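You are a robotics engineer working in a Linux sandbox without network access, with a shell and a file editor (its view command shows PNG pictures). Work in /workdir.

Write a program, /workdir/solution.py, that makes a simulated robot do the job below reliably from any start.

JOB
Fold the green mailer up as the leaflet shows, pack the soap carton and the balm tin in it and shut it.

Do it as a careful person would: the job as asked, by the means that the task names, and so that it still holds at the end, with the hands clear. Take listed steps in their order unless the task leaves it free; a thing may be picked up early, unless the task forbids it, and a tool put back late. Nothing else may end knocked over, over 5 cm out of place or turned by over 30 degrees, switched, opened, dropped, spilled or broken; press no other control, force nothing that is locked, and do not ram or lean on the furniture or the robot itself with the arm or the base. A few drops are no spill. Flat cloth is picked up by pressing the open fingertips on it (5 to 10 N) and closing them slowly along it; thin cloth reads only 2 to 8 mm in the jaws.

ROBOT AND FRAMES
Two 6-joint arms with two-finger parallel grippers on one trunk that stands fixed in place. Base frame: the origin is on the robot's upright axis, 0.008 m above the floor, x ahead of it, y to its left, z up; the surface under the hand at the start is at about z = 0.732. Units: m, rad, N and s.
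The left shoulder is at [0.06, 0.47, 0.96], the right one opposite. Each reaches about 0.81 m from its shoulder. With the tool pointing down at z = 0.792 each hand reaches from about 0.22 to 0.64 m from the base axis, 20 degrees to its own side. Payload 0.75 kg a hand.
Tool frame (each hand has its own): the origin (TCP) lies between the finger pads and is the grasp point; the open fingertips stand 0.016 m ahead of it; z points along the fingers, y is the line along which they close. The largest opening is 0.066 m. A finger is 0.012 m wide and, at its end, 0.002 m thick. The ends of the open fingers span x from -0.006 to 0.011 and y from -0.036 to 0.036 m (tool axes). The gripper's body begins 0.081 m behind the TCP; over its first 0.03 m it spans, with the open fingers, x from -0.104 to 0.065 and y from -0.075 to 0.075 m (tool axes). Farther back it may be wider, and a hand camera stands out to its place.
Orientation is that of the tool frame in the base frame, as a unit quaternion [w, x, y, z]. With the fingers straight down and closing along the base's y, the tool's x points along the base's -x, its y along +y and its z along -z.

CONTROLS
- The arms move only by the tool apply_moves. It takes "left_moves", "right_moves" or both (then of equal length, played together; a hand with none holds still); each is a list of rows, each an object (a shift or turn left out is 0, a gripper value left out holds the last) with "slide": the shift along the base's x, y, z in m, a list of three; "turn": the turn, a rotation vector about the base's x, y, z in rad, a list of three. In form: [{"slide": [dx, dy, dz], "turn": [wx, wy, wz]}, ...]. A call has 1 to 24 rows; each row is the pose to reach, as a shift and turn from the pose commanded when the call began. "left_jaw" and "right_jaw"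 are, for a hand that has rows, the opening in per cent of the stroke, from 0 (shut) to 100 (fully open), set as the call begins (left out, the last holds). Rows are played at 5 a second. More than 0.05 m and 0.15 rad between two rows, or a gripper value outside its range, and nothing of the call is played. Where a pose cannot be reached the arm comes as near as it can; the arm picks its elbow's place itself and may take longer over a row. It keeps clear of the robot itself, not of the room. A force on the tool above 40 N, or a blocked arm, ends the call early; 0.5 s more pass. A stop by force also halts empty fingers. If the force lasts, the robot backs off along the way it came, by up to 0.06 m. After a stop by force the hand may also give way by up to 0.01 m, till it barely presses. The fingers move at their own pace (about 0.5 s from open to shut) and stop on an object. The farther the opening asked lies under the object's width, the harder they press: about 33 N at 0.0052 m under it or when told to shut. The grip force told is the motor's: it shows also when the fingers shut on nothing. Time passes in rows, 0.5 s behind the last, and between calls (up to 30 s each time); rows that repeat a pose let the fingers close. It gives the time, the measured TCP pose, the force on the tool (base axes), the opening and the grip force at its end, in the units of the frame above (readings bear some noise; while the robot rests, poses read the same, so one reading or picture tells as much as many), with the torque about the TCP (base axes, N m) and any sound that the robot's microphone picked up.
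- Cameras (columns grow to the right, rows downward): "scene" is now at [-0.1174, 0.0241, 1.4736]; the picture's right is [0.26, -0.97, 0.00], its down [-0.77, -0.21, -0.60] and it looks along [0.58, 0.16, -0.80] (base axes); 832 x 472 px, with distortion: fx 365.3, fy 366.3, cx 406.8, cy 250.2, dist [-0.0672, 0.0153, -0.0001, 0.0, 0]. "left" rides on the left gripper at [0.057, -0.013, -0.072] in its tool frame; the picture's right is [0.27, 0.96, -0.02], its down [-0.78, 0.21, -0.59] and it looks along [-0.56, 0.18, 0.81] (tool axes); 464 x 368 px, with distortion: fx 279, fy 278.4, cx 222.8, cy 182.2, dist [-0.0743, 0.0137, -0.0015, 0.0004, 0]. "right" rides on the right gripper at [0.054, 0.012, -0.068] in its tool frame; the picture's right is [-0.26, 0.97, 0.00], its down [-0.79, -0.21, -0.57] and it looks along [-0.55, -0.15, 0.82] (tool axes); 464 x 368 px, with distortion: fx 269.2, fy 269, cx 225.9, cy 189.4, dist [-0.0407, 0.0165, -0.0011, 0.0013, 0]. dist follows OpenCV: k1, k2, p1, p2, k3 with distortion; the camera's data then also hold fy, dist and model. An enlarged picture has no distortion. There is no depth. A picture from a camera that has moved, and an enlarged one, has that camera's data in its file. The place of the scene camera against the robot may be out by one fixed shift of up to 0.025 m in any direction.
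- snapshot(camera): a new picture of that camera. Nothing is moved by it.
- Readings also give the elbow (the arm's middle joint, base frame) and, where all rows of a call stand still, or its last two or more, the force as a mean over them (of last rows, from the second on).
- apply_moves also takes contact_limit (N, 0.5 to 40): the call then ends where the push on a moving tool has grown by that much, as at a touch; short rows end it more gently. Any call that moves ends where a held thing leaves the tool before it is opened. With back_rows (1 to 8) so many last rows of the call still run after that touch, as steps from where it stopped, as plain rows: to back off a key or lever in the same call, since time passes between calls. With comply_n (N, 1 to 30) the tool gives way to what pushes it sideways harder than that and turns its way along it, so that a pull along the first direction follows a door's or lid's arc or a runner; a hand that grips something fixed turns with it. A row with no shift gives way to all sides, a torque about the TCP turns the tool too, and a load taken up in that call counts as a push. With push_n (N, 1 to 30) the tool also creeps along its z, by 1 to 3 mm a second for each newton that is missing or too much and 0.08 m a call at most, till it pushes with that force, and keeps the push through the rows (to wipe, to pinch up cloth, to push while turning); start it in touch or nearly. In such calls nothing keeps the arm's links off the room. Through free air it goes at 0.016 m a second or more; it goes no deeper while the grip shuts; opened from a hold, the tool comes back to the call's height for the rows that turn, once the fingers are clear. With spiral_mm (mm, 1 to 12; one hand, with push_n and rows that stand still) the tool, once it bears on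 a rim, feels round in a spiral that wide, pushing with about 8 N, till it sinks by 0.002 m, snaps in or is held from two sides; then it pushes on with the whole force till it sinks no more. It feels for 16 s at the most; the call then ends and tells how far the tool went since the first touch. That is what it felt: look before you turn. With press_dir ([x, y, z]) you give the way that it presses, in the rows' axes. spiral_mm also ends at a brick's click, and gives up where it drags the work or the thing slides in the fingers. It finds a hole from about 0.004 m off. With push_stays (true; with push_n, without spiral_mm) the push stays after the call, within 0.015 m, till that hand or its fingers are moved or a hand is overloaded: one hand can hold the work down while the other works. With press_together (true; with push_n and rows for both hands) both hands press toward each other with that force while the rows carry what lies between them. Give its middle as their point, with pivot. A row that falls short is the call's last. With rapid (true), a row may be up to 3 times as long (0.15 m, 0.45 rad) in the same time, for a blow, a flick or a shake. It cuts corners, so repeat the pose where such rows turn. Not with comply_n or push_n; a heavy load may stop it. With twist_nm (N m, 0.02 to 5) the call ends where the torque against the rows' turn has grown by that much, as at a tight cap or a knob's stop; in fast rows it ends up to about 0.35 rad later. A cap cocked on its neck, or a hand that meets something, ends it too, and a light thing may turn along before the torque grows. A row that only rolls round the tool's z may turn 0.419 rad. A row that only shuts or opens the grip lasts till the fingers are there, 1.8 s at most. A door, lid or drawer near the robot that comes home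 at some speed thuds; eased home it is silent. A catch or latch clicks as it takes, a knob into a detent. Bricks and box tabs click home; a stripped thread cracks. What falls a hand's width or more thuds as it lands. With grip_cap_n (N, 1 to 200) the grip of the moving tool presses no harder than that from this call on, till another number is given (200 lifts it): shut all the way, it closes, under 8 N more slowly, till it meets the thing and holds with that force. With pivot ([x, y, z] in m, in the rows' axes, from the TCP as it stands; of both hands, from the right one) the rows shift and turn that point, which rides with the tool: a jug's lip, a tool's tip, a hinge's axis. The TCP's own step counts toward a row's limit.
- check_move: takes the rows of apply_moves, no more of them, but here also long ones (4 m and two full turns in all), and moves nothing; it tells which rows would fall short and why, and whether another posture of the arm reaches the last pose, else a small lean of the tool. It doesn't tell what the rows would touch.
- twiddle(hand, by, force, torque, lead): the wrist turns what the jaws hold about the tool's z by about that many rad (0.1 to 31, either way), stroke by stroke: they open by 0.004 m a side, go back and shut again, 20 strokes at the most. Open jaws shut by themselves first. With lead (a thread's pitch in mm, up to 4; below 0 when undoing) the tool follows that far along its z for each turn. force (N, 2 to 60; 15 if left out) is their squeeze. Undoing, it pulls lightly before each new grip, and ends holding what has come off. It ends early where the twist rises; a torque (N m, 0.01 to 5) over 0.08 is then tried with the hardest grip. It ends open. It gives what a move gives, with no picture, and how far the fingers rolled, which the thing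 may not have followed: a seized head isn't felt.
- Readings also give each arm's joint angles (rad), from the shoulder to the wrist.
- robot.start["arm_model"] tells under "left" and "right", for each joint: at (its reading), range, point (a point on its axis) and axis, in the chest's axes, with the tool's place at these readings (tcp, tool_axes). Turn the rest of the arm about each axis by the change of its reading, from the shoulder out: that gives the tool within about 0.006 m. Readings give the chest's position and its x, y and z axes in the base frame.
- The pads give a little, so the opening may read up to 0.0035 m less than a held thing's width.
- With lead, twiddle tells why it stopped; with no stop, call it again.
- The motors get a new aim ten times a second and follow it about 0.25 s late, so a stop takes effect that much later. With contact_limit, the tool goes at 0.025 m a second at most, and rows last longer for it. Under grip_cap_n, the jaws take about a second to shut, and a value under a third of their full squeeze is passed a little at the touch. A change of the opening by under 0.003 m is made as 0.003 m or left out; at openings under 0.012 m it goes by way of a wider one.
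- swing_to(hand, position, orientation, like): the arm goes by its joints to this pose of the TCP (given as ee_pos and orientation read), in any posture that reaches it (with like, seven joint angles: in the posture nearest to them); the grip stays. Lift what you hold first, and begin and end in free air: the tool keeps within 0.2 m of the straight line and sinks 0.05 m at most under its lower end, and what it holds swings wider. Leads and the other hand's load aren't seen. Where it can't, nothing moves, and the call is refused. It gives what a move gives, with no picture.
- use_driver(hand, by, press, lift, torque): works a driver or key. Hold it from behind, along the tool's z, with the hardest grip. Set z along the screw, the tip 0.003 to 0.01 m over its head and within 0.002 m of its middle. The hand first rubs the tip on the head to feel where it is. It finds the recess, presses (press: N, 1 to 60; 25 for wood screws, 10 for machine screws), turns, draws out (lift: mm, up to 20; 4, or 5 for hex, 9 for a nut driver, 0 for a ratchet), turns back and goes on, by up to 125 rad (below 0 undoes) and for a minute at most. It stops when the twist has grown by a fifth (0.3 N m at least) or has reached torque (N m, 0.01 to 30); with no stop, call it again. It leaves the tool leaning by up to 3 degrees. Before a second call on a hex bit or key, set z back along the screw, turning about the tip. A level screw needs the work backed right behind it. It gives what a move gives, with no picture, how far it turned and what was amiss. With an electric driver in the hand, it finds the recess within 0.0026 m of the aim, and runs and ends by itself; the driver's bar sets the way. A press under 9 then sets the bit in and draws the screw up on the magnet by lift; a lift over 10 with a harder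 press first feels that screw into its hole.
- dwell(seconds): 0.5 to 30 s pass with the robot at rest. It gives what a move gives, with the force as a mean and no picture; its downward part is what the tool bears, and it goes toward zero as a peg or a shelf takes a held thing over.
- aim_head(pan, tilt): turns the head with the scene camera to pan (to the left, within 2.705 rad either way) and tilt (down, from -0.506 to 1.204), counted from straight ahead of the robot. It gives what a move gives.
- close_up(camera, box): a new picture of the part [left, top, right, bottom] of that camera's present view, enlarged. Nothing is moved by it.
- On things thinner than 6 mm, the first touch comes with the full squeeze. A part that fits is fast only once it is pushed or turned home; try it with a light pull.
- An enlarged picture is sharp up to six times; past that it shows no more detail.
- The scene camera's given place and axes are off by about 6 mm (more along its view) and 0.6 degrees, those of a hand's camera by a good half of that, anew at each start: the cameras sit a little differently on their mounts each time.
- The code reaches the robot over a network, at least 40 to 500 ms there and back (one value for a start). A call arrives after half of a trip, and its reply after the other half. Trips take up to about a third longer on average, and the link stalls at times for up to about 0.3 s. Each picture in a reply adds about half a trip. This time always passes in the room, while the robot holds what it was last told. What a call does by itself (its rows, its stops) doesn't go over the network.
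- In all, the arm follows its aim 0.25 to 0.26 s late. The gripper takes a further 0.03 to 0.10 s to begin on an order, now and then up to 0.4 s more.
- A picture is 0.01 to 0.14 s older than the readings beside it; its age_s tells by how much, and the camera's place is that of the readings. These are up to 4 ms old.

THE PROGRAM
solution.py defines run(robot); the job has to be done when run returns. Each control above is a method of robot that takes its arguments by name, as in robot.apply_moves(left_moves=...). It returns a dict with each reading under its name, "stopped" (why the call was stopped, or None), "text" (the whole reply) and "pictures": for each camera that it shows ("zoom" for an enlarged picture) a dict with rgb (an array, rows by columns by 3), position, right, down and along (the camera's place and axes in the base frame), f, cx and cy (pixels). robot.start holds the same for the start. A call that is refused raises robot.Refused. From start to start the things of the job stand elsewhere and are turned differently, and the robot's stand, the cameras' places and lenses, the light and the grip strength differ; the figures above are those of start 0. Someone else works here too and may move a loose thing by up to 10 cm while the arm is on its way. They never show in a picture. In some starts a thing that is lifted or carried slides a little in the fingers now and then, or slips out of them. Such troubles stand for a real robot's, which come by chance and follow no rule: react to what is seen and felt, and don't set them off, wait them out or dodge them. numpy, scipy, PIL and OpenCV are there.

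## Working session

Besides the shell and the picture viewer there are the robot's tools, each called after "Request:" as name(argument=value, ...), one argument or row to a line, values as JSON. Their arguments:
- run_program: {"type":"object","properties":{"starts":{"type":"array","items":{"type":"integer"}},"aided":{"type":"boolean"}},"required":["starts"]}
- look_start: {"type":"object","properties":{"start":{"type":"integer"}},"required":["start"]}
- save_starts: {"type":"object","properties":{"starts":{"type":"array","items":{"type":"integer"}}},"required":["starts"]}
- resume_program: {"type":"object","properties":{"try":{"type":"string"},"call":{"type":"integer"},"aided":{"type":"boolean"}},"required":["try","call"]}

Start 0 reads:
clock: 0.0
left_ee_pos: [0.4016, 0.4222, 0.9955]
left_orientation: [-0.007, 0.0, 1.0, 0.0]
left_contact_force: [0.6, -0.5, -0.2]
left_moment: [0.06, 0.02, -0.01]
left_gripper_width: 0.0661
left_grasp_force: 0.1
left_joint angles: [0.138, -0.016, 0.0, 1.806, 0.002, 1.365, 0.136]
left_elbow: [0.114, 0.462, 1.2611]
right_ee_pos: [0.2837, -0.0503, 1.0454]
right_orientation: [-0.004, -0.003, 1.0, -0.008]
right_contact_force: [-0.7, -0.9, 0.6]
right_moment: [0.01, -0.03, 0.0]
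right_gripper_width: 0.0661
right_grasp_force: 0.0
right_joint angles: [1.082, 0.44, 0.0, 1.0, 0.0, 1.721, 1.075]
right_elbow: [0.1459, -0.31, 1.206]
chest position: [0.0001, 0.0001, 0.96]
chest axes: [[1.0, 0.0002, 0.0], [-0.0002, 1.0, 0.0], [0.0, 0.0, 1.0]]
head pan, tilt: [0.264, 0.923]
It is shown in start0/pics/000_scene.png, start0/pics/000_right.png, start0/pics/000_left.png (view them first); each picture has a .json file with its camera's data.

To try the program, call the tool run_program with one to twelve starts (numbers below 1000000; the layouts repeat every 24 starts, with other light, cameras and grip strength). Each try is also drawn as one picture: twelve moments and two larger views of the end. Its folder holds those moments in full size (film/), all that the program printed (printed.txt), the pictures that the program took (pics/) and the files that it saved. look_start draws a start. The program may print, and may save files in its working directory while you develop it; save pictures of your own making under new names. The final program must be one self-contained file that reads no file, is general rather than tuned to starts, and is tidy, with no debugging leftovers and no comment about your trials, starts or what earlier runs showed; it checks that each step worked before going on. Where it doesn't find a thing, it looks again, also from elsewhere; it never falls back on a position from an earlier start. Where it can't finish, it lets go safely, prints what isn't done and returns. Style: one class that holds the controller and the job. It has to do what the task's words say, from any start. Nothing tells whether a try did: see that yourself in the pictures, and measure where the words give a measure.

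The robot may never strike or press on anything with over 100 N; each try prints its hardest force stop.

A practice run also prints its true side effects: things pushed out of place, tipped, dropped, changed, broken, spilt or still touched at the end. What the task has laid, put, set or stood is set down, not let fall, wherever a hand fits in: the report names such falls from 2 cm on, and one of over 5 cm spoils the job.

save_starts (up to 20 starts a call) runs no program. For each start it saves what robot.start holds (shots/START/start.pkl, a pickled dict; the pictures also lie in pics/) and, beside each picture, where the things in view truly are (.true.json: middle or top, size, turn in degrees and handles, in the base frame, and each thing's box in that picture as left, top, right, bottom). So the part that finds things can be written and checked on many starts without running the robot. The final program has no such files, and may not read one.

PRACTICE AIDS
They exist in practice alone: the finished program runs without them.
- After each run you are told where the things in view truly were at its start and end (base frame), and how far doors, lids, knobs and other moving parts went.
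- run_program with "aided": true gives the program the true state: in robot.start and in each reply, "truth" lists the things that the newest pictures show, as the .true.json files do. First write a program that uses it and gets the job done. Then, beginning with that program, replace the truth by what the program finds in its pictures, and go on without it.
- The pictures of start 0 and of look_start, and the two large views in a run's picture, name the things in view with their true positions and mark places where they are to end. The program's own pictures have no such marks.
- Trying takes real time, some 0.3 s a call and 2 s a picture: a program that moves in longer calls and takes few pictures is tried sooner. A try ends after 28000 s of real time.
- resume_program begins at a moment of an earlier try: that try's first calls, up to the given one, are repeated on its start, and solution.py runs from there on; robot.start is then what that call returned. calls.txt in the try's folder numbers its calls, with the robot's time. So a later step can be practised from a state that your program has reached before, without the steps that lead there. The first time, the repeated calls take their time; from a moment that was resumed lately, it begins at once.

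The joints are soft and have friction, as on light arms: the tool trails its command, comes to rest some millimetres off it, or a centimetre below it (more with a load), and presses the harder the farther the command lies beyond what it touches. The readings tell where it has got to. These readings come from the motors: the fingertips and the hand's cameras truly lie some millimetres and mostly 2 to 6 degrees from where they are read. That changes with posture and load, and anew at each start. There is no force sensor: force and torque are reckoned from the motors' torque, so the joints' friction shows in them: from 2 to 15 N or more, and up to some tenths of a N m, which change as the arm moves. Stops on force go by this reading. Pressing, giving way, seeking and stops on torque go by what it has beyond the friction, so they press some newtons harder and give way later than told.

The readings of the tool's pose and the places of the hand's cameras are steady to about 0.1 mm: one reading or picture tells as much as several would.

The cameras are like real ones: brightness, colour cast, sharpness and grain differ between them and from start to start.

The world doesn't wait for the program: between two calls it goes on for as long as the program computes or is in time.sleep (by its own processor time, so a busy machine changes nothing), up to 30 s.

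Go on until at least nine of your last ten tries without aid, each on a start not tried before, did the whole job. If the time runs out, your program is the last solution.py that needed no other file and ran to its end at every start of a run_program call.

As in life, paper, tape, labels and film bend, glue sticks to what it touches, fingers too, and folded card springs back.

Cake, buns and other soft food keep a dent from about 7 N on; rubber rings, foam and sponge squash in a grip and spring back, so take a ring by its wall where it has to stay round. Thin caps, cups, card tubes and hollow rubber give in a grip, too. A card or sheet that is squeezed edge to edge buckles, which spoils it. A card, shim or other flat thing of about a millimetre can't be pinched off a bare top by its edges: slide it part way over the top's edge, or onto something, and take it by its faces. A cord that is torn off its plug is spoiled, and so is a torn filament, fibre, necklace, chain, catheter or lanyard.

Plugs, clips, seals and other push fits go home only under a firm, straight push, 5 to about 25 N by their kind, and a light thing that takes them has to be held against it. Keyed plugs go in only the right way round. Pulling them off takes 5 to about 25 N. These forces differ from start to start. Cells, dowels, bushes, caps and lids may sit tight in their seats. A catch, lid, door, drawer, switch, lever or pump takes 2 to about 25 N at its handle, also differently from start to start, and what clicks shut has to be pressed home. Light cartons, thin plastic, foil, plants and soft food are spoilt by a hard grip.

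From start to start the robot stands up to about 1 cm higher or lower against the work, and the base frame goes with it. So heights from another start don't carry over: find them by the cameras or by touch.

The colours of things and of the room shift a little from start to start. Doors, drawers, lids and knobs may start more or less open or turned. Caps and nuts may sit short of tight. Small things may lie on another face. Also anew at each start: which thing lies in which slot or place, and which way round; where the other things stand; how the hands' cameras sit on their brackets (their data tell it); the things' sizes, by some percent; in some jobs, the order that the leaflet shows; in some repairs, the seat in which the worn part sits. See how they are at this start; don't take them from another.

```bash
cd /workdir; ls -laR . | head -50; cat start0/pics/*.json; nproc; free -g; python3 -c "import cv2, scipy, numpy; print(cv2.__version__, scipy.__version__, numpy.__version__)"; pip list 2>/dev/null
```

```text
.:
total 16
drwxr-xr-x  4 agent agent 4096 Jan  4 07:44 .
drwxr-xr-x 22 root  root  4096 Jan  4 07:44 ..
drwxr-xr-x  2 agent agent 4096 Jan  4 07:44 pics
drwxr-xr-x  3 agent agent 4096 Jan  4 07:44 start0

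./pics:
total 8
drwxr-xr-x 2 agent agent 4096 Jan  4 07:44 .
drwxr-xr-x 4 agent agent 4096 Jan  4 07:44 ..

./start0:
total 12
drwxr-xr-x 3 agent agent 4096 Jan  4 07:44 .
drwxr-xr-x 4 agent agent 4096 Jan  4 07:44 ..
drwxr-xr-x 2 agent agent 4096 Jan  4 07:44 pics

./start0/pics:
total 1176
drwxr-xr-x 2 agent agent   4096 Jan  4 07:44 .
drwxr-xr-x 3 agent agent   4096 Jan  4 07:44 ..
-rw-r--r-- 1 agent agent    274 Jan  1  1970 000_left.json
-rw-r--r-- 1 agent agent 285892 Jan  1  1970 000_left.png
-rw-r--r-- 1 agent agent    277 Jan  1  1970 000_right.json
-rw-r--r-- 1 agent agent 247511 Jan  1  1970 000_right.png
-rw-r--r-- 1 agent agent    275 Jan  1  1970 000_scene.json
-rw-r--r-- 1 agent agent 644387 Jan  1  1970 000_scene.png
{"position": [0.3442, 0.4085, 1.0686], "right": [-0.27, 0.9626, 0.0265], "down": [0.7912, 0.206, 0.5757], "along": [0.5487, 0.1764, -0.8172], "f": 279.0, "cx": 222.8, "cy": 182.2, "fy": 278.4, "dist": [-0.0743, 0.0137, -0.0015, 0.0004, 0], "model": "radial", "age_s": 0.116}{"position": [0.2301, -0.0363, 1.1141], "right": [0.2536, 0.9671, -0.0196], "down": [0.8001, -0.1984, 0.5662], "along": [0.5437, -0.1592, -0.824], "f": 269.2, "cx": 225.9, "cy": 189.4, "fy": 269.0, "dist": [-0.0407, 0.0165, -0.0011, 0.0013, 0], "model": "radial", "age_s": 0.1}{"position": [-0.1174, 0.0241, 1.4736], "right": [0.2602, -0.9655, 0.0], "down": [-0.7706, -0.2077, -0.6026], "along": [0.5818, 0.1568, -0.7981], "f": 365.3, "cx": 406.8, "cy": 250.2, "fy": 366.3, "dist": [-0.0672, 0.0153, -0.0001, 0.0, 0], "model": "radial", "age_s": 0.122}2
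               total        used        free      shared  buff/cache   available
Mem:               3           0           3           0           0           3
Swap:              0           0           0
4.12.0 1.16.1 2.3.5
```

View /workdir/start0/pics/000_scene.png

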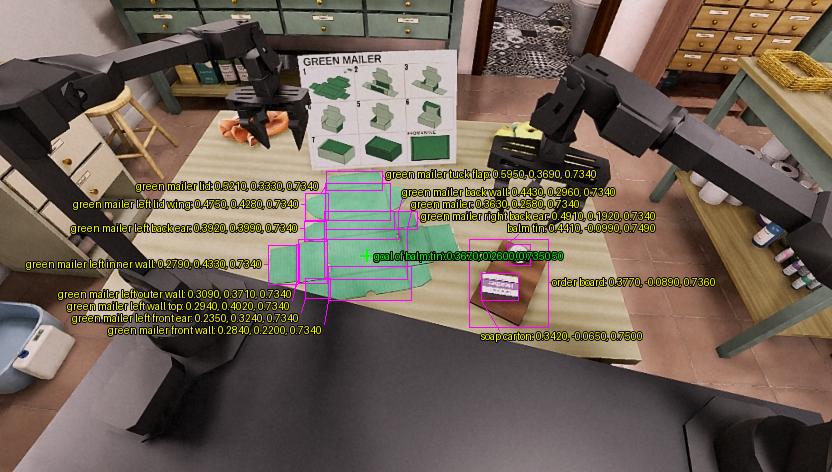

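View /workdir/start0/pics/000_right.png

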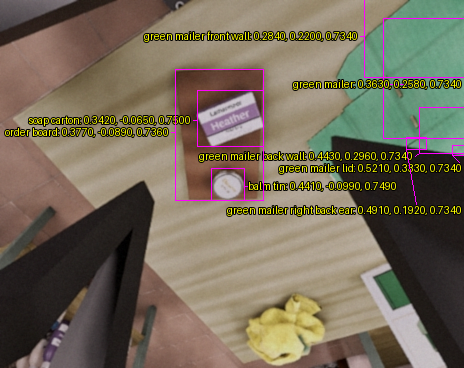

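View /workdir/start0/pics/000_left.png

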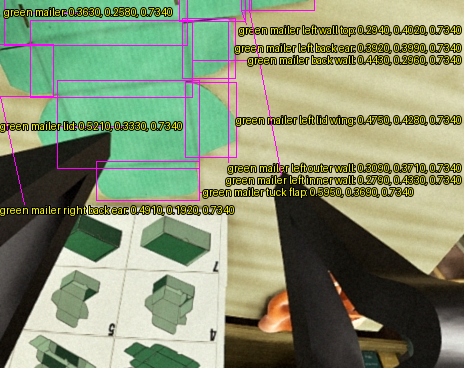

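Request:
save_starts(
  starts=[0,1,2,3,4,5,6,7],
)

```text
shots/0: start.pkl, pics/000_scene.true.json, pics/000_right.true.json, pics/000_left.true.json
shots/1: start.pkl, pics/000_scene.true.json, pics/000_right.true.json, pics/000_left.true.json
shots/2: start.pkl, pics/000_scene.true.json, pics/000_right.true.json, pics/000_left.true.json
shots/3: start.pkl, pics/000_scene.true.json, pics/000_right.true.json, pics/000_left.true.json
shots/4: start.pkl, pics/000_scene.true.json, pics/000_right.true.json, pics/000_left.true.json
shots/5: start.pkl, pics/000_scene.true.json, pics/000_right.true.json, pics/000_left.true.json
shots/6: start.pkl, pics/000_scene.true.json, pics/000_right.true.json, pics/000_left.true.json
shots/7: start.pkl, pics/000_scene.true.json, pics/000_right.true.json, pics/000_left.true.json
```

```bash
cd /workdir; ls -R shots/0; cat shots/0/pics/000_scene.true.json; python3 -c "
import pickle
d=pickle.load(open('shots/0/start.pkl','rb'))
for k,v in d.items():
    if k=='pictures':
        for c,p in v.items(): print(c,{a:(b if a!='rgb' else b.shape) for a,b in p.items()})
    else: print(k,v)
"
```

```text
shots/0:
pics
start.pkl

shots/0/pics:
000_left.json
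000_left.png
000_left.true.json
000_right.json
000_right.png
000_right.true.json
000_scene.json
000_scene.png
000_scene.true.json
{"time_s": 0.0, "things": [{"name": "green mailer", "centre": [0.363, 0.258, 0.734], "size": [0.186, 0.113, 0.003], "yaw": -64.0, "tilt": 0, "foot_top_z": [0.732, 0.735], "box": [324, 229, 407, 279]}, {"name": "soap carton", "centre": [0.342, -0.065, 0.75], "size": [0.078, 0.05, 0.019], "yaw": 96.0, "tilt": 0, "foot_top_z": [0.74, 0.759], "box": [481, 273, 518, 300]}, {"name": "green mailer inside", "top": [0.367, 0.26, 0.735], "size": [0.142, 0.086], "yaw": -64.0}, {"name": "balm tin", "centre": [0.441, -0.099, 0.749], "size": [0.05, 0.05, 0.019], "yaw": 28.0, "tilt": 0, "foot_top_z": [0.74, 0.759], "box": [507, 244, 530, 265]}, {"name": "green mailer left back ear", "centre": [0.392, 0.399, 0.734], "handles": [[0.38, 0.415, 0.734]], "moves": "turns", "axis": [0.9, 0.43, 0.0], "pivot": [0.404, 0.377, 0.734], "now": 0.0, "shut_open": [90.0, 0.0], "box": [304, 221, 326, 241]}, {"name": "green mailer left lid wing", "centre": [0.475, 0.428, 0.734], "handles": [[0.476, 0.454, 0.734]], "moves": "turns", "axis": [0.9, 0.43, 0.0], "pivot": [0.484, 0.406, 0.734], "now": 0.0, "shut_open": [90.0, 0.0], "box": [305, 193, 328, 220]}, {"name": "green mailer left outer wall", "centre": [0.309, 0.371, 0.734], "moves": "turns", "axis": [0.9, 0.43, 0.0], "pivot": [0.323, 0.342, 0.734], "now": -0.0, "shut_open": [90.0, 0.0], "box": [298, 239, 327, 283]}, {"name": "green mailer left wall top", "centre": [0.294, 0.402, 0.734], "moves": "turns", "axis": [0.9, 0.43, 0.0], "pivot": [0.296, 0.399, 0.734], "now": 0.0, "shut_open": [90.0, 0.0], "box": [296, 244, 299, 282]}, {"name": "green mailer left inner wall", "centre": [0.279, 0.433, 0.734], "handles": [[0.269, 0.454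, 0.734]], "moves": "turns", "axis": [0.9, 0.43, 0.0], "pivot": [0.293, 0.405, 0.734], "now": 0.0, "shut_open": [90.0, 0.0], "box": [268, 245, 296, 284]}, {"name": "green mailer back wall", "centre": [0.443, 0.296, 0.734], "moves": "turns", "axis": [0.43, -0.9, 0.0], "pivot": [0.414, 0.282, 0.734], "now": -0.0, "shut_open": [90.0, 0.0], "box": [324, 211, 398, 239]}, {"name": "green mailer lid", "centre": [0.521, 0.333, 0.734], "moves": "turns", "axis": [0.43, -0.9, 0.0], "pivot": [0.471, 0.309, 0.734], "now": -0.0, "shut_open": [90.0, 0.0], "box": [325, 183, 390, 220]}, {"name": "green mailer left front ear", "centre": [0.235, 0.324, 0.734], "handles": [[0.23, 0.343, 0.734]], "moves": "turns", "axis": [0.9, 0.43, 0.0], "pivot": [0.244, 0.301, 0.734], "now": -0.0, "shut_open": [90.0, 0.0], "box": [305, 278, 330, 298]}, {"name": "order board", "centre": [0.377, -0.089, 0.736], "size": [0.116, 0.202, 0.008], "yaw": -105.0, "tilt": 0, "foot_top_z": [0.732, 0.74], "box": [469, 239, 548, 327]}, {"name": "green mailer tuck flap", "centre": [0.595, 0.369, 0.734], "handles": [[0.613, 0.378, 0.734]], "moves": "turns", "axis": [0.43, -0.9, 0.0], "pivot": [0.57, 0.357, 0.734], "now": -0.0, "shut_open": [90.0, 0.0], "box": [326, 171, 382, 190]}, {"name": "green mailer front wall", "centre": [0.284, 0.22, 0.734], "moves": "turns", "axis": [-0.43, 0.9, 0.0], "pivot": [0.312, 0.234, 0.734], "now": 0.0, "shut_open": [90.0, 0.0], "box": [328, 266, 411, 300]}, {"name": "green mailer right back ear", "centre": [0.491, 0.192, 0.734], "handles": [[0.496, 0.172, 0.734]], "moves": "turns", "axis": [-0.9, -0.43, 0.0], "pivot": [0.482, 0.215, 0.734], "now": 0.0, "shut_open": [90.0, 0.0], "box": [394, 211, 417, 229]}]}stopped None
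text clock: 0.0
left_ee_pos: [0.4016, 0.4222, 0.9955]
left_orientation: [-0.007, 0.0, 1.0, 0.0]
left_contact_force: [0.6, -0.5, -0.2]
left_moment: [0.06, 0.02, -0.01]
left_gripper_width: 0.0661
left_grasp_force: 0.1
left_joint angles: [0.138, -0.016, 0.0, 1.806, 0.002, 1.365, 0.136]
left_elbow: [0.114, 0.462, 1.2611]
right_ee_pos: [0.2837, -0.0503, 1.0454]
right_orientation: [-0.004, -0.003, 1.0, -0.008]
right_contact_force: [-0.7, -0.9, 0.6]
right_moment: [0.01, -0.03, 0.0]
right_gripper_width: 0.0661
right_grasp_force: 0.0
right_joint angles: [1.082, 0.44, 0.0, 1.0, 0.0, 1.721, 1.075]
right_elbow: [0.1459, -0.31, 1.206]
chest position: [0.0001, 0.0001, 0.96]
chest axes: [[1.0, 0.0002, 0.0], [-0.0002, 1.0, 0.0], [0.0, 0.0, 1.0]]
head pan, tilt: [0.264, 0.923]
clock 0.0
left_ee_pos [0.4016, 0.4222, 0.9955]
left_orientation [-0.007, 0.0, 1.0, 0.0]
left_contact_force [0.6, -0.5, -0.2]
left_moment [0.06, 0.02, -0.01]
left_gripper_width 0.0661
left_grasp_force 0.1
left_joint angles [0.138, -0.016, 0.0, 1.806, 0.002, 1.365, 0.136]
left_elbow [0.114, 0.462, 1.2611]
right_ee_pos [0.2837, -0.0503, 1.0454]
right_orientation [-0.004, -0.003, 1.0, -0.008]
right_contact_force [-0.7, -0.9, 0.6]
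right_moment [0.01, -0.03, 0.0]
right_gripper_width 0.0661
right_grasp_force 0.0
right_joint angles [1.082, 0.44, 0.0, 1.0, 0.0, 1.721, 1.075]
right_elbow [0.1459, -0.31, 1.206]
chest position [0.0001, 0.0001, 0.96]
chest axes [[1.0, 0.0002, 0.0], [-0.0002, 1.0, 0.0], [0.0, 0.0, 1.0]]
head pan, tilt [0.264, 0.923]
scene {'position': array([-0.1174,  0.0241,  1.4736]), 'right': array([ 0.2602, -0.9655,  0.    ]), 'down': array([-0.7706, -0.2077, -0.6026]), 'along': array([ 0.5818,  0.1568, -0.7981]), 'f': 365.3, 'cx': 406.8, 'cy': 250.2, 'fy': 366.3, 'dist': array([-0.0672,  0.0153, -0.0001,  0.    ,  0.    ]), 'model': 'radial', 'age_s': 0.122, 'rgb': (472, 832, 3)}
right {'position': array([ 0.2301, -0.0363,  1.1141]), 'right': array([ 0.2536,  0.9671, -0.0196]), 'down': array([ 0.8001, -0.1984,  0.5662]), 'along': array([ 0.5437, -0.1592, -0.824 ]), 'f': 269.2, 'cx': 225.9, 'cy': 189.4, 'fy': 269.0, 'dist': array([-0.0407,  0.0165, -0.0011,  0.0013,  0.    ]), 'model': 'radial', 'age_s': 0.1, 'rgb': (368, 464, 3)}
left {'position': array([0.3442, 0.4085, 1.0686]), 'right': array([-0.27  ,  0.9626,  0.0265]), 'down': array([0.7912, 0.206 , 0.5757]), 'along': array([ 0.5487,  0.1764, -0.8172]), 'f': 279.0, 'cx': 222.8, 'cy': 182.2, 'fy': 278.4, 'dist': array([-0.0743,  0.0137, -0.0015,  0.0004,  0.    ]), 'model': 'radial', 'age_s': 0.116, 'rgb': (368, 464, 3)}
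arm_model {'left': {'at': [0.13806, -0.01501, 0.0, 1.80572, 0.00192, 1.36572, 0.13596], 'range': [[-3.05433, 3.05433], [-1.81514, 1.22173], [0.0, 0.0], [0.03491, 3.10669], [-3.05433, 3.05433], [-1.8326, 2.19911], [-3.05433, 3.05433]], 'point': [[0.06, 0.47, -0.048], [0.06, 0.47, 0.0], [0.06, 0.47, 0.0], [0.1145, 0.4624, 0.3009], [0.3078, 0.4356, 0.2572], [0.4045, 0.4221, 0.2354], [0.4029, 0.4222, 0.1307]], 'axis': [[0.0, 0.0, -1.0], [0.1376, 0.9905, 0.0], [0.0, 0.0, 0.0], [0.1376, 0.9905, 0.0], [-0.9666, 0.1343, 0.2181], [0.1372, 0.9905, -0.0018], [0.0149, -0.0002, 0.9999]], 'slides': [False, False, False, False, False, False, False], 'tcp': [0.4016, 0.4222, 0.0357], 'tool_axes': [[-0.9999, 0.001, 0.0141], [0.001, 1.0, 0.0002], [-0.0141, 0.0002, -0.9999]]}, 'right': {'at': [1.08141, 0.44052, 0.0, 0.9992, 0.00052, 1.72037, 1.07582], 'range': [[-3.05433, 3.05433], [-1.81514, 1.22173], [0.0, 0.0], [0.03491, 3.10669], [-3.05433, 3.05433], [-1.8326, 2.19911], [-3.05433, 3.05433]], 'point': [[0.06, -0.47, -0.0481], [0.06, -0.47, 0.0], [0.06, -0.47, 0.0], [0.1454, -0.3096, 0.246], [0.2386, -0.1345, 0.2721], [0.2852, -0.047, 0.2852], [0.2843, -0.0487, 0.1804]], 'axis': [[0.0, 0.0, 1.0], [-0.8827, 0.47, 0.0], [0.0, 0.0, 0.0], [-0.8827, 0.47, 0.0], [0.466, 0.8751, 0.1307], [-0.8827, 0.47, 0.0006], [-0.0092, -0.016, -0.9998]], 'slides': [False, False, False, False, False, False, False], 'tcp': [0.2835, -0.0502, 0.0855], 'tool_axes': [[-1.0, -0.0049, 0.0085], [-0.005, 0.9999, -0.016], [-0.0084, -0.016, -0.9998]]}}
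```

View /workdir/shots/0/pics/000_scene.png

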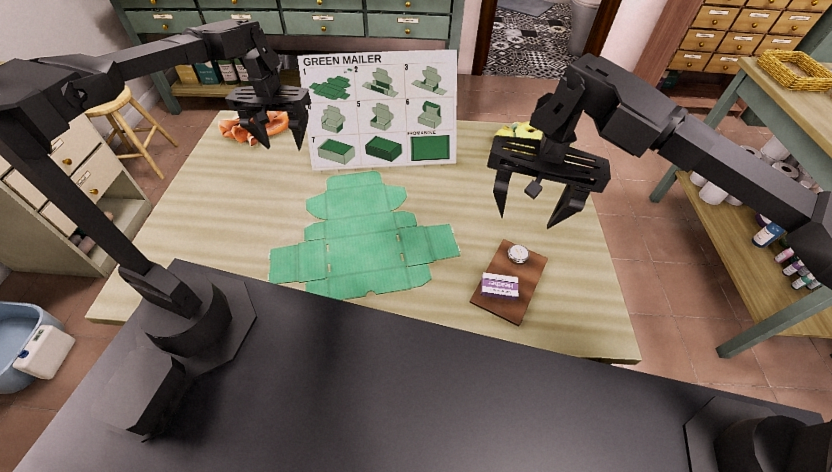

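```bash
cd /workdir; mkdir -p tmp; python3 -c "
from PIL import Image
W=Image.new('RGB',(832*2,472*4))
for i in range(8):
    W.paste(Image.open(f'shots/{i}/pics/000_scene.png'),((i%2)*832,(i//2)*472))
W.save('tmp/m.png')
"
cat > solution.py <<'E'
def run(robot):
    r=robot.close_up(camera='scene',box=[290,45,470,175])
    print(r['text'])
    for b in ([295,50,385,115],[375,50,465,115],[295,100,385,175],[375,100,465,175]):
        r=robot.close_up(camera='scene',box=b)
    r=robot.close_up(camera='scene',box=[255,160,475,310])
    print({k:(v if k!='rgb' else v.shape) for k,v in r['pictures']['zoom'].items()})
    r=robot.close_up(camera='scene',box=[255,210,365,310])
    r=robot.close_up(camera='scene',box=[460,230,560,330])
    print(robot.start.get('truth'))
    print(r.get('truth'))
E
```

```text
(no output)
```

View /workdir/tmp/m.png

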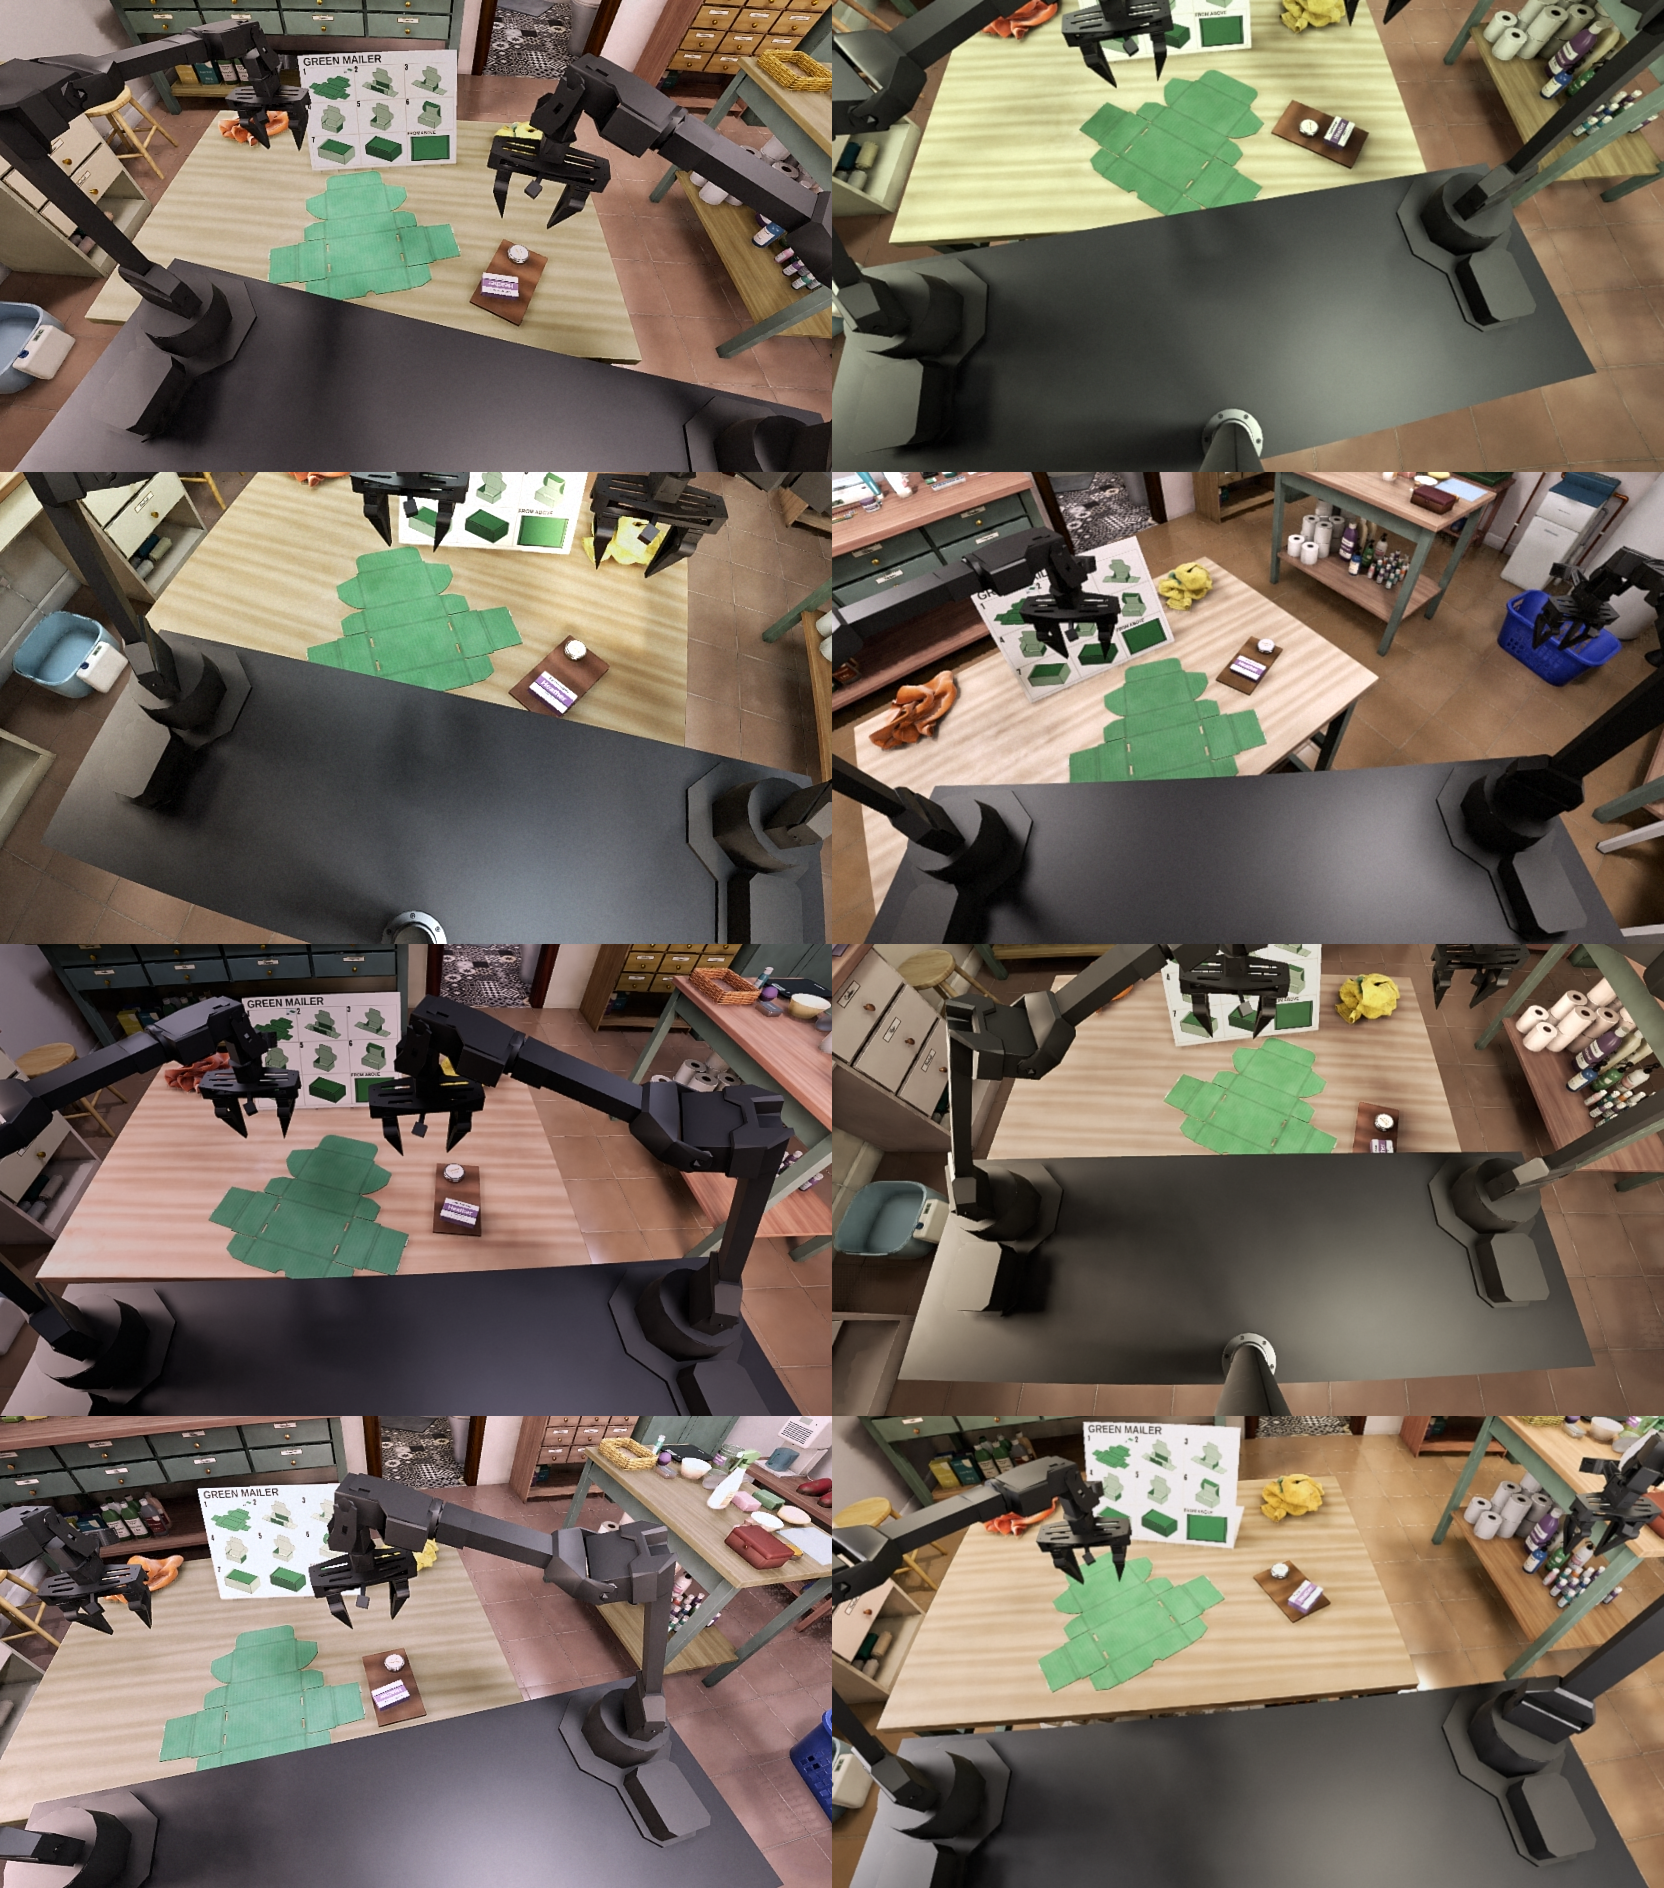

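Request:
run_program(
  starts=[0],
  aided=true,
)

```text
start 0: the program ran to its end; ended at 1 s after 8 calls; force stops 0; side effects: none; picture: runs/002_start0/film.png
truly, at the start (base frame, m): green mailer middle [0.363, 0.258, 0.734], turned -64.0 degrees; soap carton middle [0.342, -0.065, 0.75], turned 96.0 degrees; green mailer inside top [0.367, 0.26, 0.735], turned -64.0 degrees; balm tin middle [0.441, -0.099, 0.749], turned 28.0 degrees; green mailer left back ear middle [0.392, 0.399, 0.734], turned to 0.0 degrees (shut 90.0, open 0.0); green mailer left lid wing middle [0.475, 0.428, 0.734], turned to 0.0 degrees (shut 90.0, open 0.0); green mailer left outer wall middle [0.309, 0.371, 0.734], turned to -0.0 degrees (shut 90.0, open 0.0); green mailer left wall top middle [0.294, 0.402, 0.734], turned to 0.0 degrees (shut 90.0, open 0.0); green mailer left inner wall middle [0.279, 0.433, 0.734], turned to 0.0 degrees (shut 90.0, open 0.0); green mailer back wall middle [0.443, 0.296, 0.734], turned to -0.0 degrees (shut 90.0, open 0.0); green mailer lid middle [0.521, 0.333, 0.734], turned to -0.0 degrees (shut 90.0, open 0.0); green mailer left front ear middle [0.235, 0.324, 0.734], turned to -0.0 degrees (shut 90.0, open 0.0); order board middle [0.377, -0.089, 0.736], turned -105.0 degrees; green mailer tuck flap middle [0.595, 0.369, 0.734], turned to -0.0 degrees (shut 90.0, open 0.0); green mailer front wall middle [0.284, 0.22, 0.734], turned to 0.0 degrees (shut 90.0, open 0.0); green mailer right back ear middle [0.491, 0.192, 0.734], turned to 0.0 degrees (shut 90.0, open 0.0)
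truly, at the end (base frame, m): green mailer middle [0.363, 0.258, 0.734], turned -64.0 degrees; soap carton middle [0.342, -0.065, 0.75], turned 96.0 degrees; green mailer inside top [0.367, 0.26, 0.735], turned -64.0 degrees; balm tin middle [0.441, -0.099, 0.749], turned 28.0 degrees; green mailer left back ear middle [0.392, 0.399, 0.734], turned to 0.0 degrees (shut 90.0, open 0.0); green mailer left lid wing middle [0.475, 0.428, 0.734], turned to 0.0 degrees (shut 90.0, open 0.0); green mailer left outer wall middle [0.309, 0.371, 0.734], turned to -0.0 degrees (shut 90.0, open 0.0); green mailer left wall top middle [0.294, 0.402, 0.734], turned to 0.0 degrees (shut 90.0, open 0.0); green mailer left inner wall middle [0.279, 0.433, 0.734], turned to 0.0 degrees (shut 90.0, open 0.0); green mailer back wall middle [0.443, 0.296, 0.734], turned to -0.0 degrees (shut 90.0, open 0.0); green mailer lid middle [0.521, 0.333, 0.734], turned to -0.0 degrees (shut 90.0, open 0.0); green mailer left front ear middle [0.235, 0.324, 0.734], turned to -0.0 degrees (shut 90.0, open 0.0); order board middle [0.377, -0.089, 0.736], turned -105.0 degrees; green mailer tuck flap middle [0.595, 0.369, 0.734], turned to -0.0 degrees (shut 90.0, open 0.0); green mailer front wall middle [0.284, 0.22, 0.734], turned to 0.0 degrees (shut 90.0, open 0.0); green mailer right back ear middle [0.491, 0.192, 0.734], turned to 0.0 degrees (shut 90.0, open 0.0)
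truly, parts that move: green mailer left back ear turns from 90 (shut) to 0 (open) degrees: 0 at the start, 0 to 0 on the way, 0 at the end; green mailer left lid wing turns from 90 (shut) to 0 (open) degrees: 0 at the start, 0 to 0 on the way, 0 at the end; green mailer left outer wall turns from 90 (shut) to 0 (open) degrees: -0 at the start, -0 to -0 on the way, -0 at the end; green mailer left wall top turns from 90 (shut) to 0 (open) degrees: 0 at the start, 0 to 0 on the way, 0 at the end; green mailer left inner wall turns from 90 (shut) to 0 (open) degrees: 0 at the start, 0 to 0 on the way, 0 at the end; green mailer back wall turns from 90 (shut) to 0 (open) degrees: -0 at the start, -0 to -0 on the way, -0 at the end; green mailer lid turns from 90 (shut) to 0 (open) degrees: -0 at the start, -0 to -0 on the way, -0 at the end; green mailer left front ear turns from 90 (shut) to 0 (open) degrees: -0 at the start, -0 to -0 on the way, -0 at the end
.749], 'size': [0.05, 0.05, 0.019], 'yaw': 28.0, 'tilt': 0, 'foot_top_z': [0.74, 0.759]}, {'name': 'green mailer left back ear', 'centre': [0.392, 0.399, 0.734], 'handles': [[0.38, 0.415, 0.734]], 'moves': 'turns', 'axis': [0.9, 0.43, 0.0], 'pivot': [0.404, 0.377, 0.734], 'now': 0.0, 'shut_open': [90.0, 0.0]}, {'name': 'green mailer left lid wing', 'centre': [0.475, 0.428, 0.734], 'handles': [[0.476, 0.454, 0.734]], 'moves': 'turns', 'axis': [0.9, 0.43, 0.0], 'pivot': [0.484, 0.406, 0.734], 'now': 0.0, 'shut_open': [90.0, 0.0]}, {'name': 'green mailer left outer wall', 'centre': [0.309, 0.371, 0.734], 'moves': 'turns', 'axis': [0.9, 0.43, 0.0], 'pivot': [0.323, 0.342, 0.734], 'now': -0.0, 'shut_open': [90.0, 0.0]}, {'name': 'green mailer left wall top', 'centre': [0.294, 0.402, 0.734], 'moves': 'turns', 'axis': [0.9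, 0.43, 0.0], 'pivot': [0.296, 0.399, 0.734], 'now': 0.0, 'shut_open': [90.0, 0.0]}, {'name': 'green mailer left inner wall', 'centre': [0.279, 0.433, 0.734], 'handles': [[0.269, 0.454, 0.734]], 'moves': 'turns', 'axis': [0.9, 0.43, 0.0], 'pivot': [0.293, 0.405, 0.734], 'now': 0.0, 'shut_open': [90.0, 0.0]}, {'name': 'green mailer back wall', 'centre': [0.443, 0.296, 0.734], 'moves': 'turns', 'axis': [0.43, -0.9, 0.0], 'pivot': [0.414, 0.282, 0.734], 'now': -0.0, 'shut_open': [90.0, 0.0]}, {'name': 'green mailer lid', 'centre': [0.521, 0.333, 0.734], 'moves': 'turns', 'axis': [0.43, -0.9, 0.0], 'pivot': [0.471, 0.309, 0.734], 'now': -0.0, 'shut_open': [90.0, 0.0]}, {'name': 'green mailer left front ear', 'centre': [0.235, 0.324, 0.734], 'handles': [[0.23, 0.343, 0.734]], 'moves': 'turns', 'axis': [0.9, 0.43, 0.0], 'pivot': [0.244, 0.301, 0.734], 'now': -0.0, 'shut_open': [90.0, 0.0]}, {'name': 'order board', 'centre': [0.377, -0.089, 0.736], 'size': [0.116, 0.202, 0.008], 'yaw': -105.0, 'tilt': 0, 'foot_top_z': [0.732, 0.74]}, {'name': 'green mailer tuck flap', 'centre': [0.595, 0.369, 0.734], 'handles': [[0.613, 0.378, 0.734]], 'moves': 'turns', 'axis': [0.43, -0.9, 0.0], 'pivot': [0.57, 0.357, 0.734], 'now': -0.0, 'shut_open': [90.0, 0.0]}, {'name': 'green mailer front wall', 'centre': [0.284, 0.22, 0.734], 'moves': 'turns', 'axis': [-0.43, 0.9, 0.0], 'pivot': [0.312, 0.234, 0.734], 'now': 0.0, 'shut_open': [90.0, 0.0]}, {'name': 'green mailer right back ear', 'centre': [0.491, 0.192, 0.734], 'handles': [[0.496, 0.172, 0.734]], 'moves': 'turns', 'axis': [-0.9, -0.43, 0.0], 'pivot': [0.482, 0.215, 0.734], 'now': 0.0, 'shut_open': [90.0, 0.0]}]
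```

```bash
cd /workdir; ls -R runs/002_start0; cat runs/002_start0/calls.txt; head -c 1800 runs/002_start0/printed.txt
```

```text
runs/002_start0:
calls.txt
film
film.png
pics
printed.txt
solution.py

runs/002_start0/film:
00_0s.png
01_0s.png
02_0s.png
03_0s.png
04_0s.png
05_0s.png
06_1s.png
07_1s.png
08_1s.png
09_1s.png
10_1s.png
11_1s.png

runs/002_start0/pics:
000_left.json
000_left.png
000_right.json
000_right.png
000_scene.json
000_scene.png
001_zoom.json
001_zoom.png
002_zoom.json
002_zoom.png
003_zoom.json
003_zoom.png
004_zoom.json
004_zoom.png
005_zoom.json
005_zoom.png
006_zoom.json
006_zoom.png
007_zoom.json
007_zoom.png
008_zoom.json
008_zoom.png
1 0.1 s close_up
2 0.2 s close_up
3 0.4 s close_up
4 0.5 s close_up
5 0.7 s close_up
6 0.8 s close_up
7 1.0 s close_up
8 1.1 s close_up
3.51 times; it has an f, cx and cy of its own
{'position': array([-0.1174,  0.0242,  1.4736]), 'right': array([ 0.2601, -0.9656,  0.    ]), 'down': array([-0.7706, -0.2075, -0.6026]), 'along': array([ 0.5819,  0.1567, -0.7981]), 'f': 1139.5, 'cx': 549.2, 'cy': 284.9, 'age_s': 0.101, 'rgb': (474, 832, 3)}
[{'name': 'green mailer', 'centre': [0.363, 0.258, 0.734], 'size': [0.186, 0.113, 0.003], 'yaw': -64.0, 'tilt': 0, 'foot_top_z': [0.732, 0.735]}, {'name': 'soap carton', 'centre': [0.342, -0.065, 0.75], 'size': [0.078, 0.05, 0.019], 'yaw': 96.0, 'tilt': 0, 'foot_top_z': [0.74, 0.759]}, {'name': 'green mailer inside', 'top': [0.367, 0.26, 0.735], 'size': [0.142, 0.086], 'yaw': -64.0}, {'name': 'balm tin', 'centre': [0.441, -0.099, 0.749], 'size': [0.05, 0.05, 0.019], 'yaw': 28.0, 'tilt': 0, 'foot_top_z': [0.74, 0.759]}, {'name': 'green mailer left back ear', 'centre': [0.392, 0.399, 0.734], 'handles': [[0.38, 0.415, 0.734]], 'moves': 'turns', 'axis': [0.9, 0.43, 0.0], 'pivot': [0.404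, 0.377, 0.734], 'now': 0.0, 'shut_open': [90.0, 0.0]}, {'name': 'green mailer left lid wing', 'centre': [0.475, 0.428, 0.734], 'handles': [[0.476, 0.454, 0.734]], 'moves': 'turns', 'axis': [0.9, 0.43, 0.0], 'pivot': [0.484, 0.406, 0.734], 'now': 0.0, 'shut_open': [90.0, 0.0]}, {'name': 'green mailer left outer wall', 'centre': [0.309, 0.371, 0.734], 'moves': 'turns', 'axis': [0.9, 0.43, 0.0], 'pivot': [0.323, 0.342, 0.734], 'now': -0.0, 'shut_open': [90.0, 0.0]}, {'name': 'green mailer left wall top', 'centre': [0.294, 0.402, 0.734], 'moves': 'turns', 'axis': [0.9, 0.43, 0.0], 'pivot': [0.296, 0.399, 0.734], 'now': 0.0, 'shut_open': [90.0, 0.0]}, {'name': 'green mailer left inner wall', 'centre': [0.279, 0.433, 0.734], 'handles': [[0.269, 0.454, 0.734]], 'moves': 'turns', 'axis': [0.9, 0.43,
```

View /workdir/runs/002_start0/film.png

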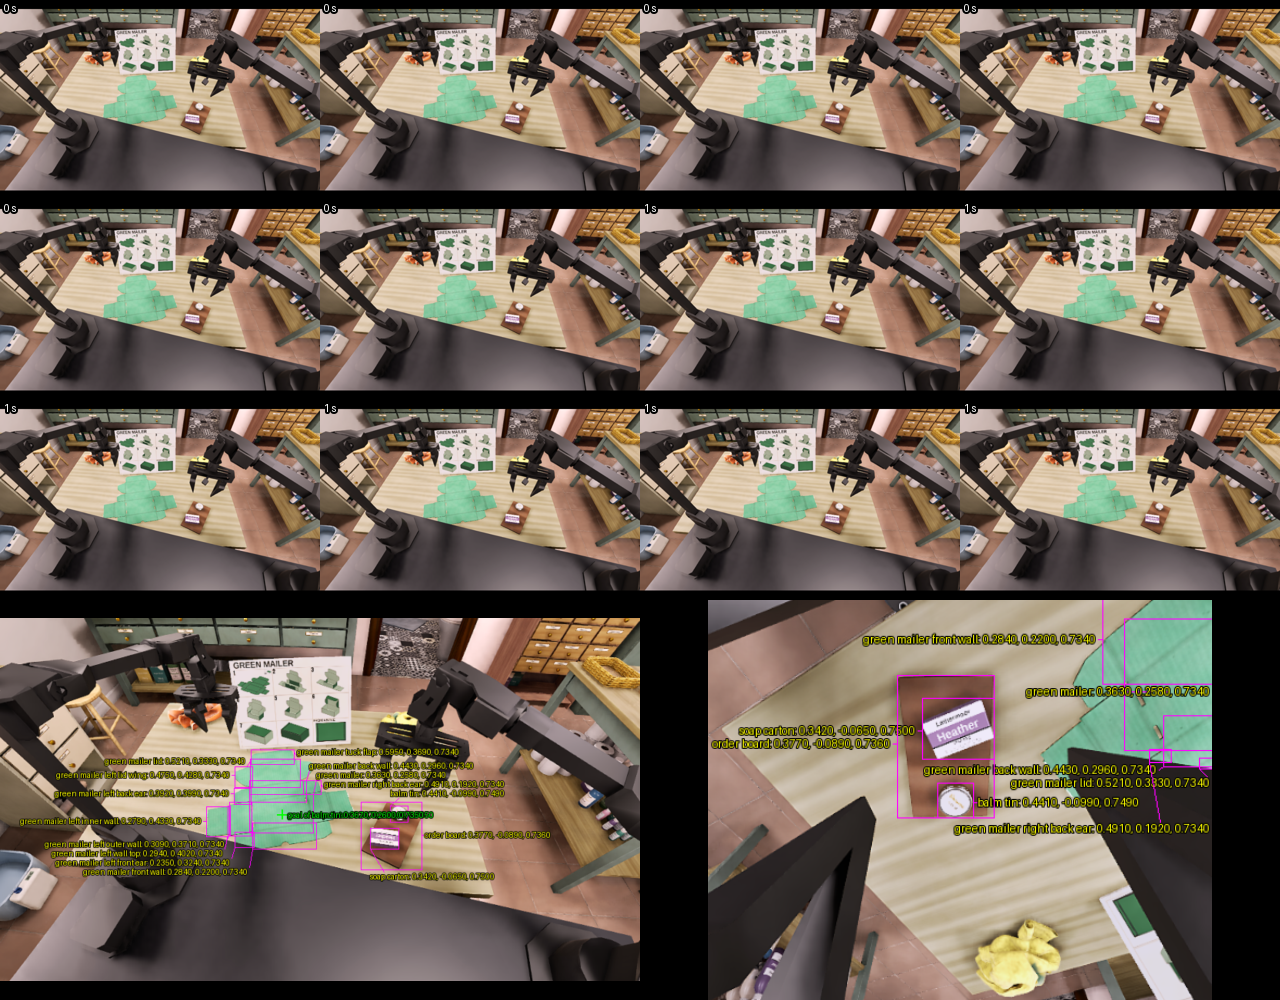

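View /workdir/runs/002_start0/pics/001_zoom.png

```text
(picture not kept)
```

View /workdir/runs/002_start0/pics/006_zoom.png

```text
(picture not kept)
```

View /workdir/runs/002_start0/pics/007_zoom.png

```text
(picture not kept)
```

View /workdir/runs/002_start0/pics/002_zoom.png

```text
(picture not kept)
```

Request:
save_starts(
  starts=[8,9,10,11,12,13],
)

```text
shots/8: start.pkl, pics/000_scene.true.json, pics/000_right.true.json, pics/000_left.true.json
shots/9: start.pkl, pics/000_scene.true.json, pics/000_right.true.json, pics/000_left.true.json
shots/10: start.pkl, pics/000_scene.true.json, pics/000_right.true.json, pics/000_left.true.json
shots/11: start.pkl, pics/000_scene.true.json, pics/000_right.true.json, pics/000_left.true.json
shots/12: start.pkl, pics/000_scene.true.json, pics/000_right.true.json, pics/000_left.true.json
shots/13: start.pkl, pics/000_scene.true.json, pics/000_right.true.json, pics/000_left.true.json
```

```bash
cd /workdir; which gcc g++ cc; python3 -V; ls $(python3 -c "import numpy,os;print(os.path.dirname(os.path.dirname(numpy.__file__)))"); cat > tmp/lay.py <<'E'
import json,numpy as np,glob,pickle
for i in range(14):
    T={}
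    for f in glob.glob(f'shots/{i}/pics/*.true.json'):
        for t in json.load(open(f))['things']: T[t['name']]=t
    m=T['green mailer']; c=np.array(m['centre'][:2]); a=np.radians(m['yaw']); X=np.array([np.cos(a),np.sin(a)]);Y=np.array([-X[1],X[0]])
    print(i,'M',m['centre'],m['size'],m['yaw'],m['foot_top_z'],'in',T['green mailer inside']['size'],'| B',T['order board']['centre'][:2],T['order board']['yaw'],T['order board']['size'])
    print('    S',[ (T[k]['centre'][:2],T[k]['size'],T[k]['yaw'],T[k]['tilt']) for k in('soap carton','balm tin') if k in T])
    s=''
    for k,t in sorted(T.items()):
        if 'pivot' in t and k[13:] in('lid','tuck flap','left wall top','left inner wall'):
            p=np.array(t['pivot'][:2])-c
            s+=f" {k[13:]}:({p@X*1000:.0f},{p@Y*1000:.0f})"
    print('   ',s, len(T), max(abs(t.get('now',0)) for t in T.values()))
print(sorted(T))
E
python3 tmp/lay.py
```

```text
Python 3.13.15
OpenGL
PIL
__pycache__
absl
absl_py-2.2.2.dist-info
etils
etils-1.12.0.dist-info
fsspec
fsspec-2024.12.0.dist-info
glfw
glfw-2.10.0.dist-info
importlib_resources
importlib_resources-6.4.4.dist-info
mujoco
mujoco-3.10.0.dist-info
mujoco.libs
numpy
numpy-2.3.5.dist-info
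numpy.libs
pillow-12.3.0.dist-info
pillow.libs
pyopengl-3.1.10.dist-info
scipy
scipy-1.16.1.dist-info
scipy.libs
typing_extensions-4.15.0.dist-info
typing_extensions.py
zipp
zipp-3.21.0.dist-info
0 M [0.363, 0.258, 0.734] [0.186, 0.113, 0.003] -64.0 [0.732, 0.735] in [0.142, 0.086] | B [0.377, -0.089] -105.0 [0.116, 0.202, 0.008]
    S [([0.342, -0.065], [0.078, 0.05, 0.019], 96.0, 0), ([0.441, -0.099], [0.05, 0.05, 0.019], 28.0, 0)]
     left inner wall:(-163,2) left wall top:(-156,2) lid:(2,119) tuck flap:(2,229) 16 0
1 M [0.377, 0.041, 0.738] [0.186, 0.113, 0.003] -134.0 [0.737, 0.74] in [0.142, 0.086] | B [0.377, -0.323] -40.0 [0.116, 0.203, 0.007]
    S [([0.357, -0.359], [0.075, 0.048, 0.02], -40.0, 0), ([0.383, -0.293], [0.045, 0.045, 0.018], 168.0, 0)]
     left wall top:(-156,1) 16 0
2 M [0.323, 0.132, 0.732] [0.186, 0.113, 0.003] -61.0 [0.731, 0.734] in [0.142, 0.086] | B [0.317, -0.177] -123.0 [0.109, 0.204, 0.008]
    S [([0.271, -0.159], [0.081, 0.052, 0.02], -120.0, 0), ([0.385, -0.197], [0.045, 0.045, 0.019], 52.0, 0)]
     left inner wall:(-163,1) left wall top:(-156,1) lid:(1,119) 16 0which: no gcc in (/usr/local/sbin:/usr/local/bin:/usr/sbin:/usr/bin:/sbin:/bin)
which: no g++ in (/usr/local/sbin:/usr/local/bin:/usr/sbin:/usr/bin:/sbin:/bin)
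which: no cc in (/usr/local/sbin:/usr/local/bin:/usr/sbin:/usr/bin:/sbin:/bin)
Traceback (most recent call last):
  File "/workdir/tmp/lay.py", line 7, in <module>
    print(i,'M',m['centre'],m['size'],m['yaw'],m['foot_top_z'],'in',T['green mailer inside']['size'],'| B',T['order board']['centre'][:2],T['order board']['yaw'],T['order board']['size'])
                                                                                                           ~^^^^^^^^^^^^^^^
KeyError: 'order board'
```

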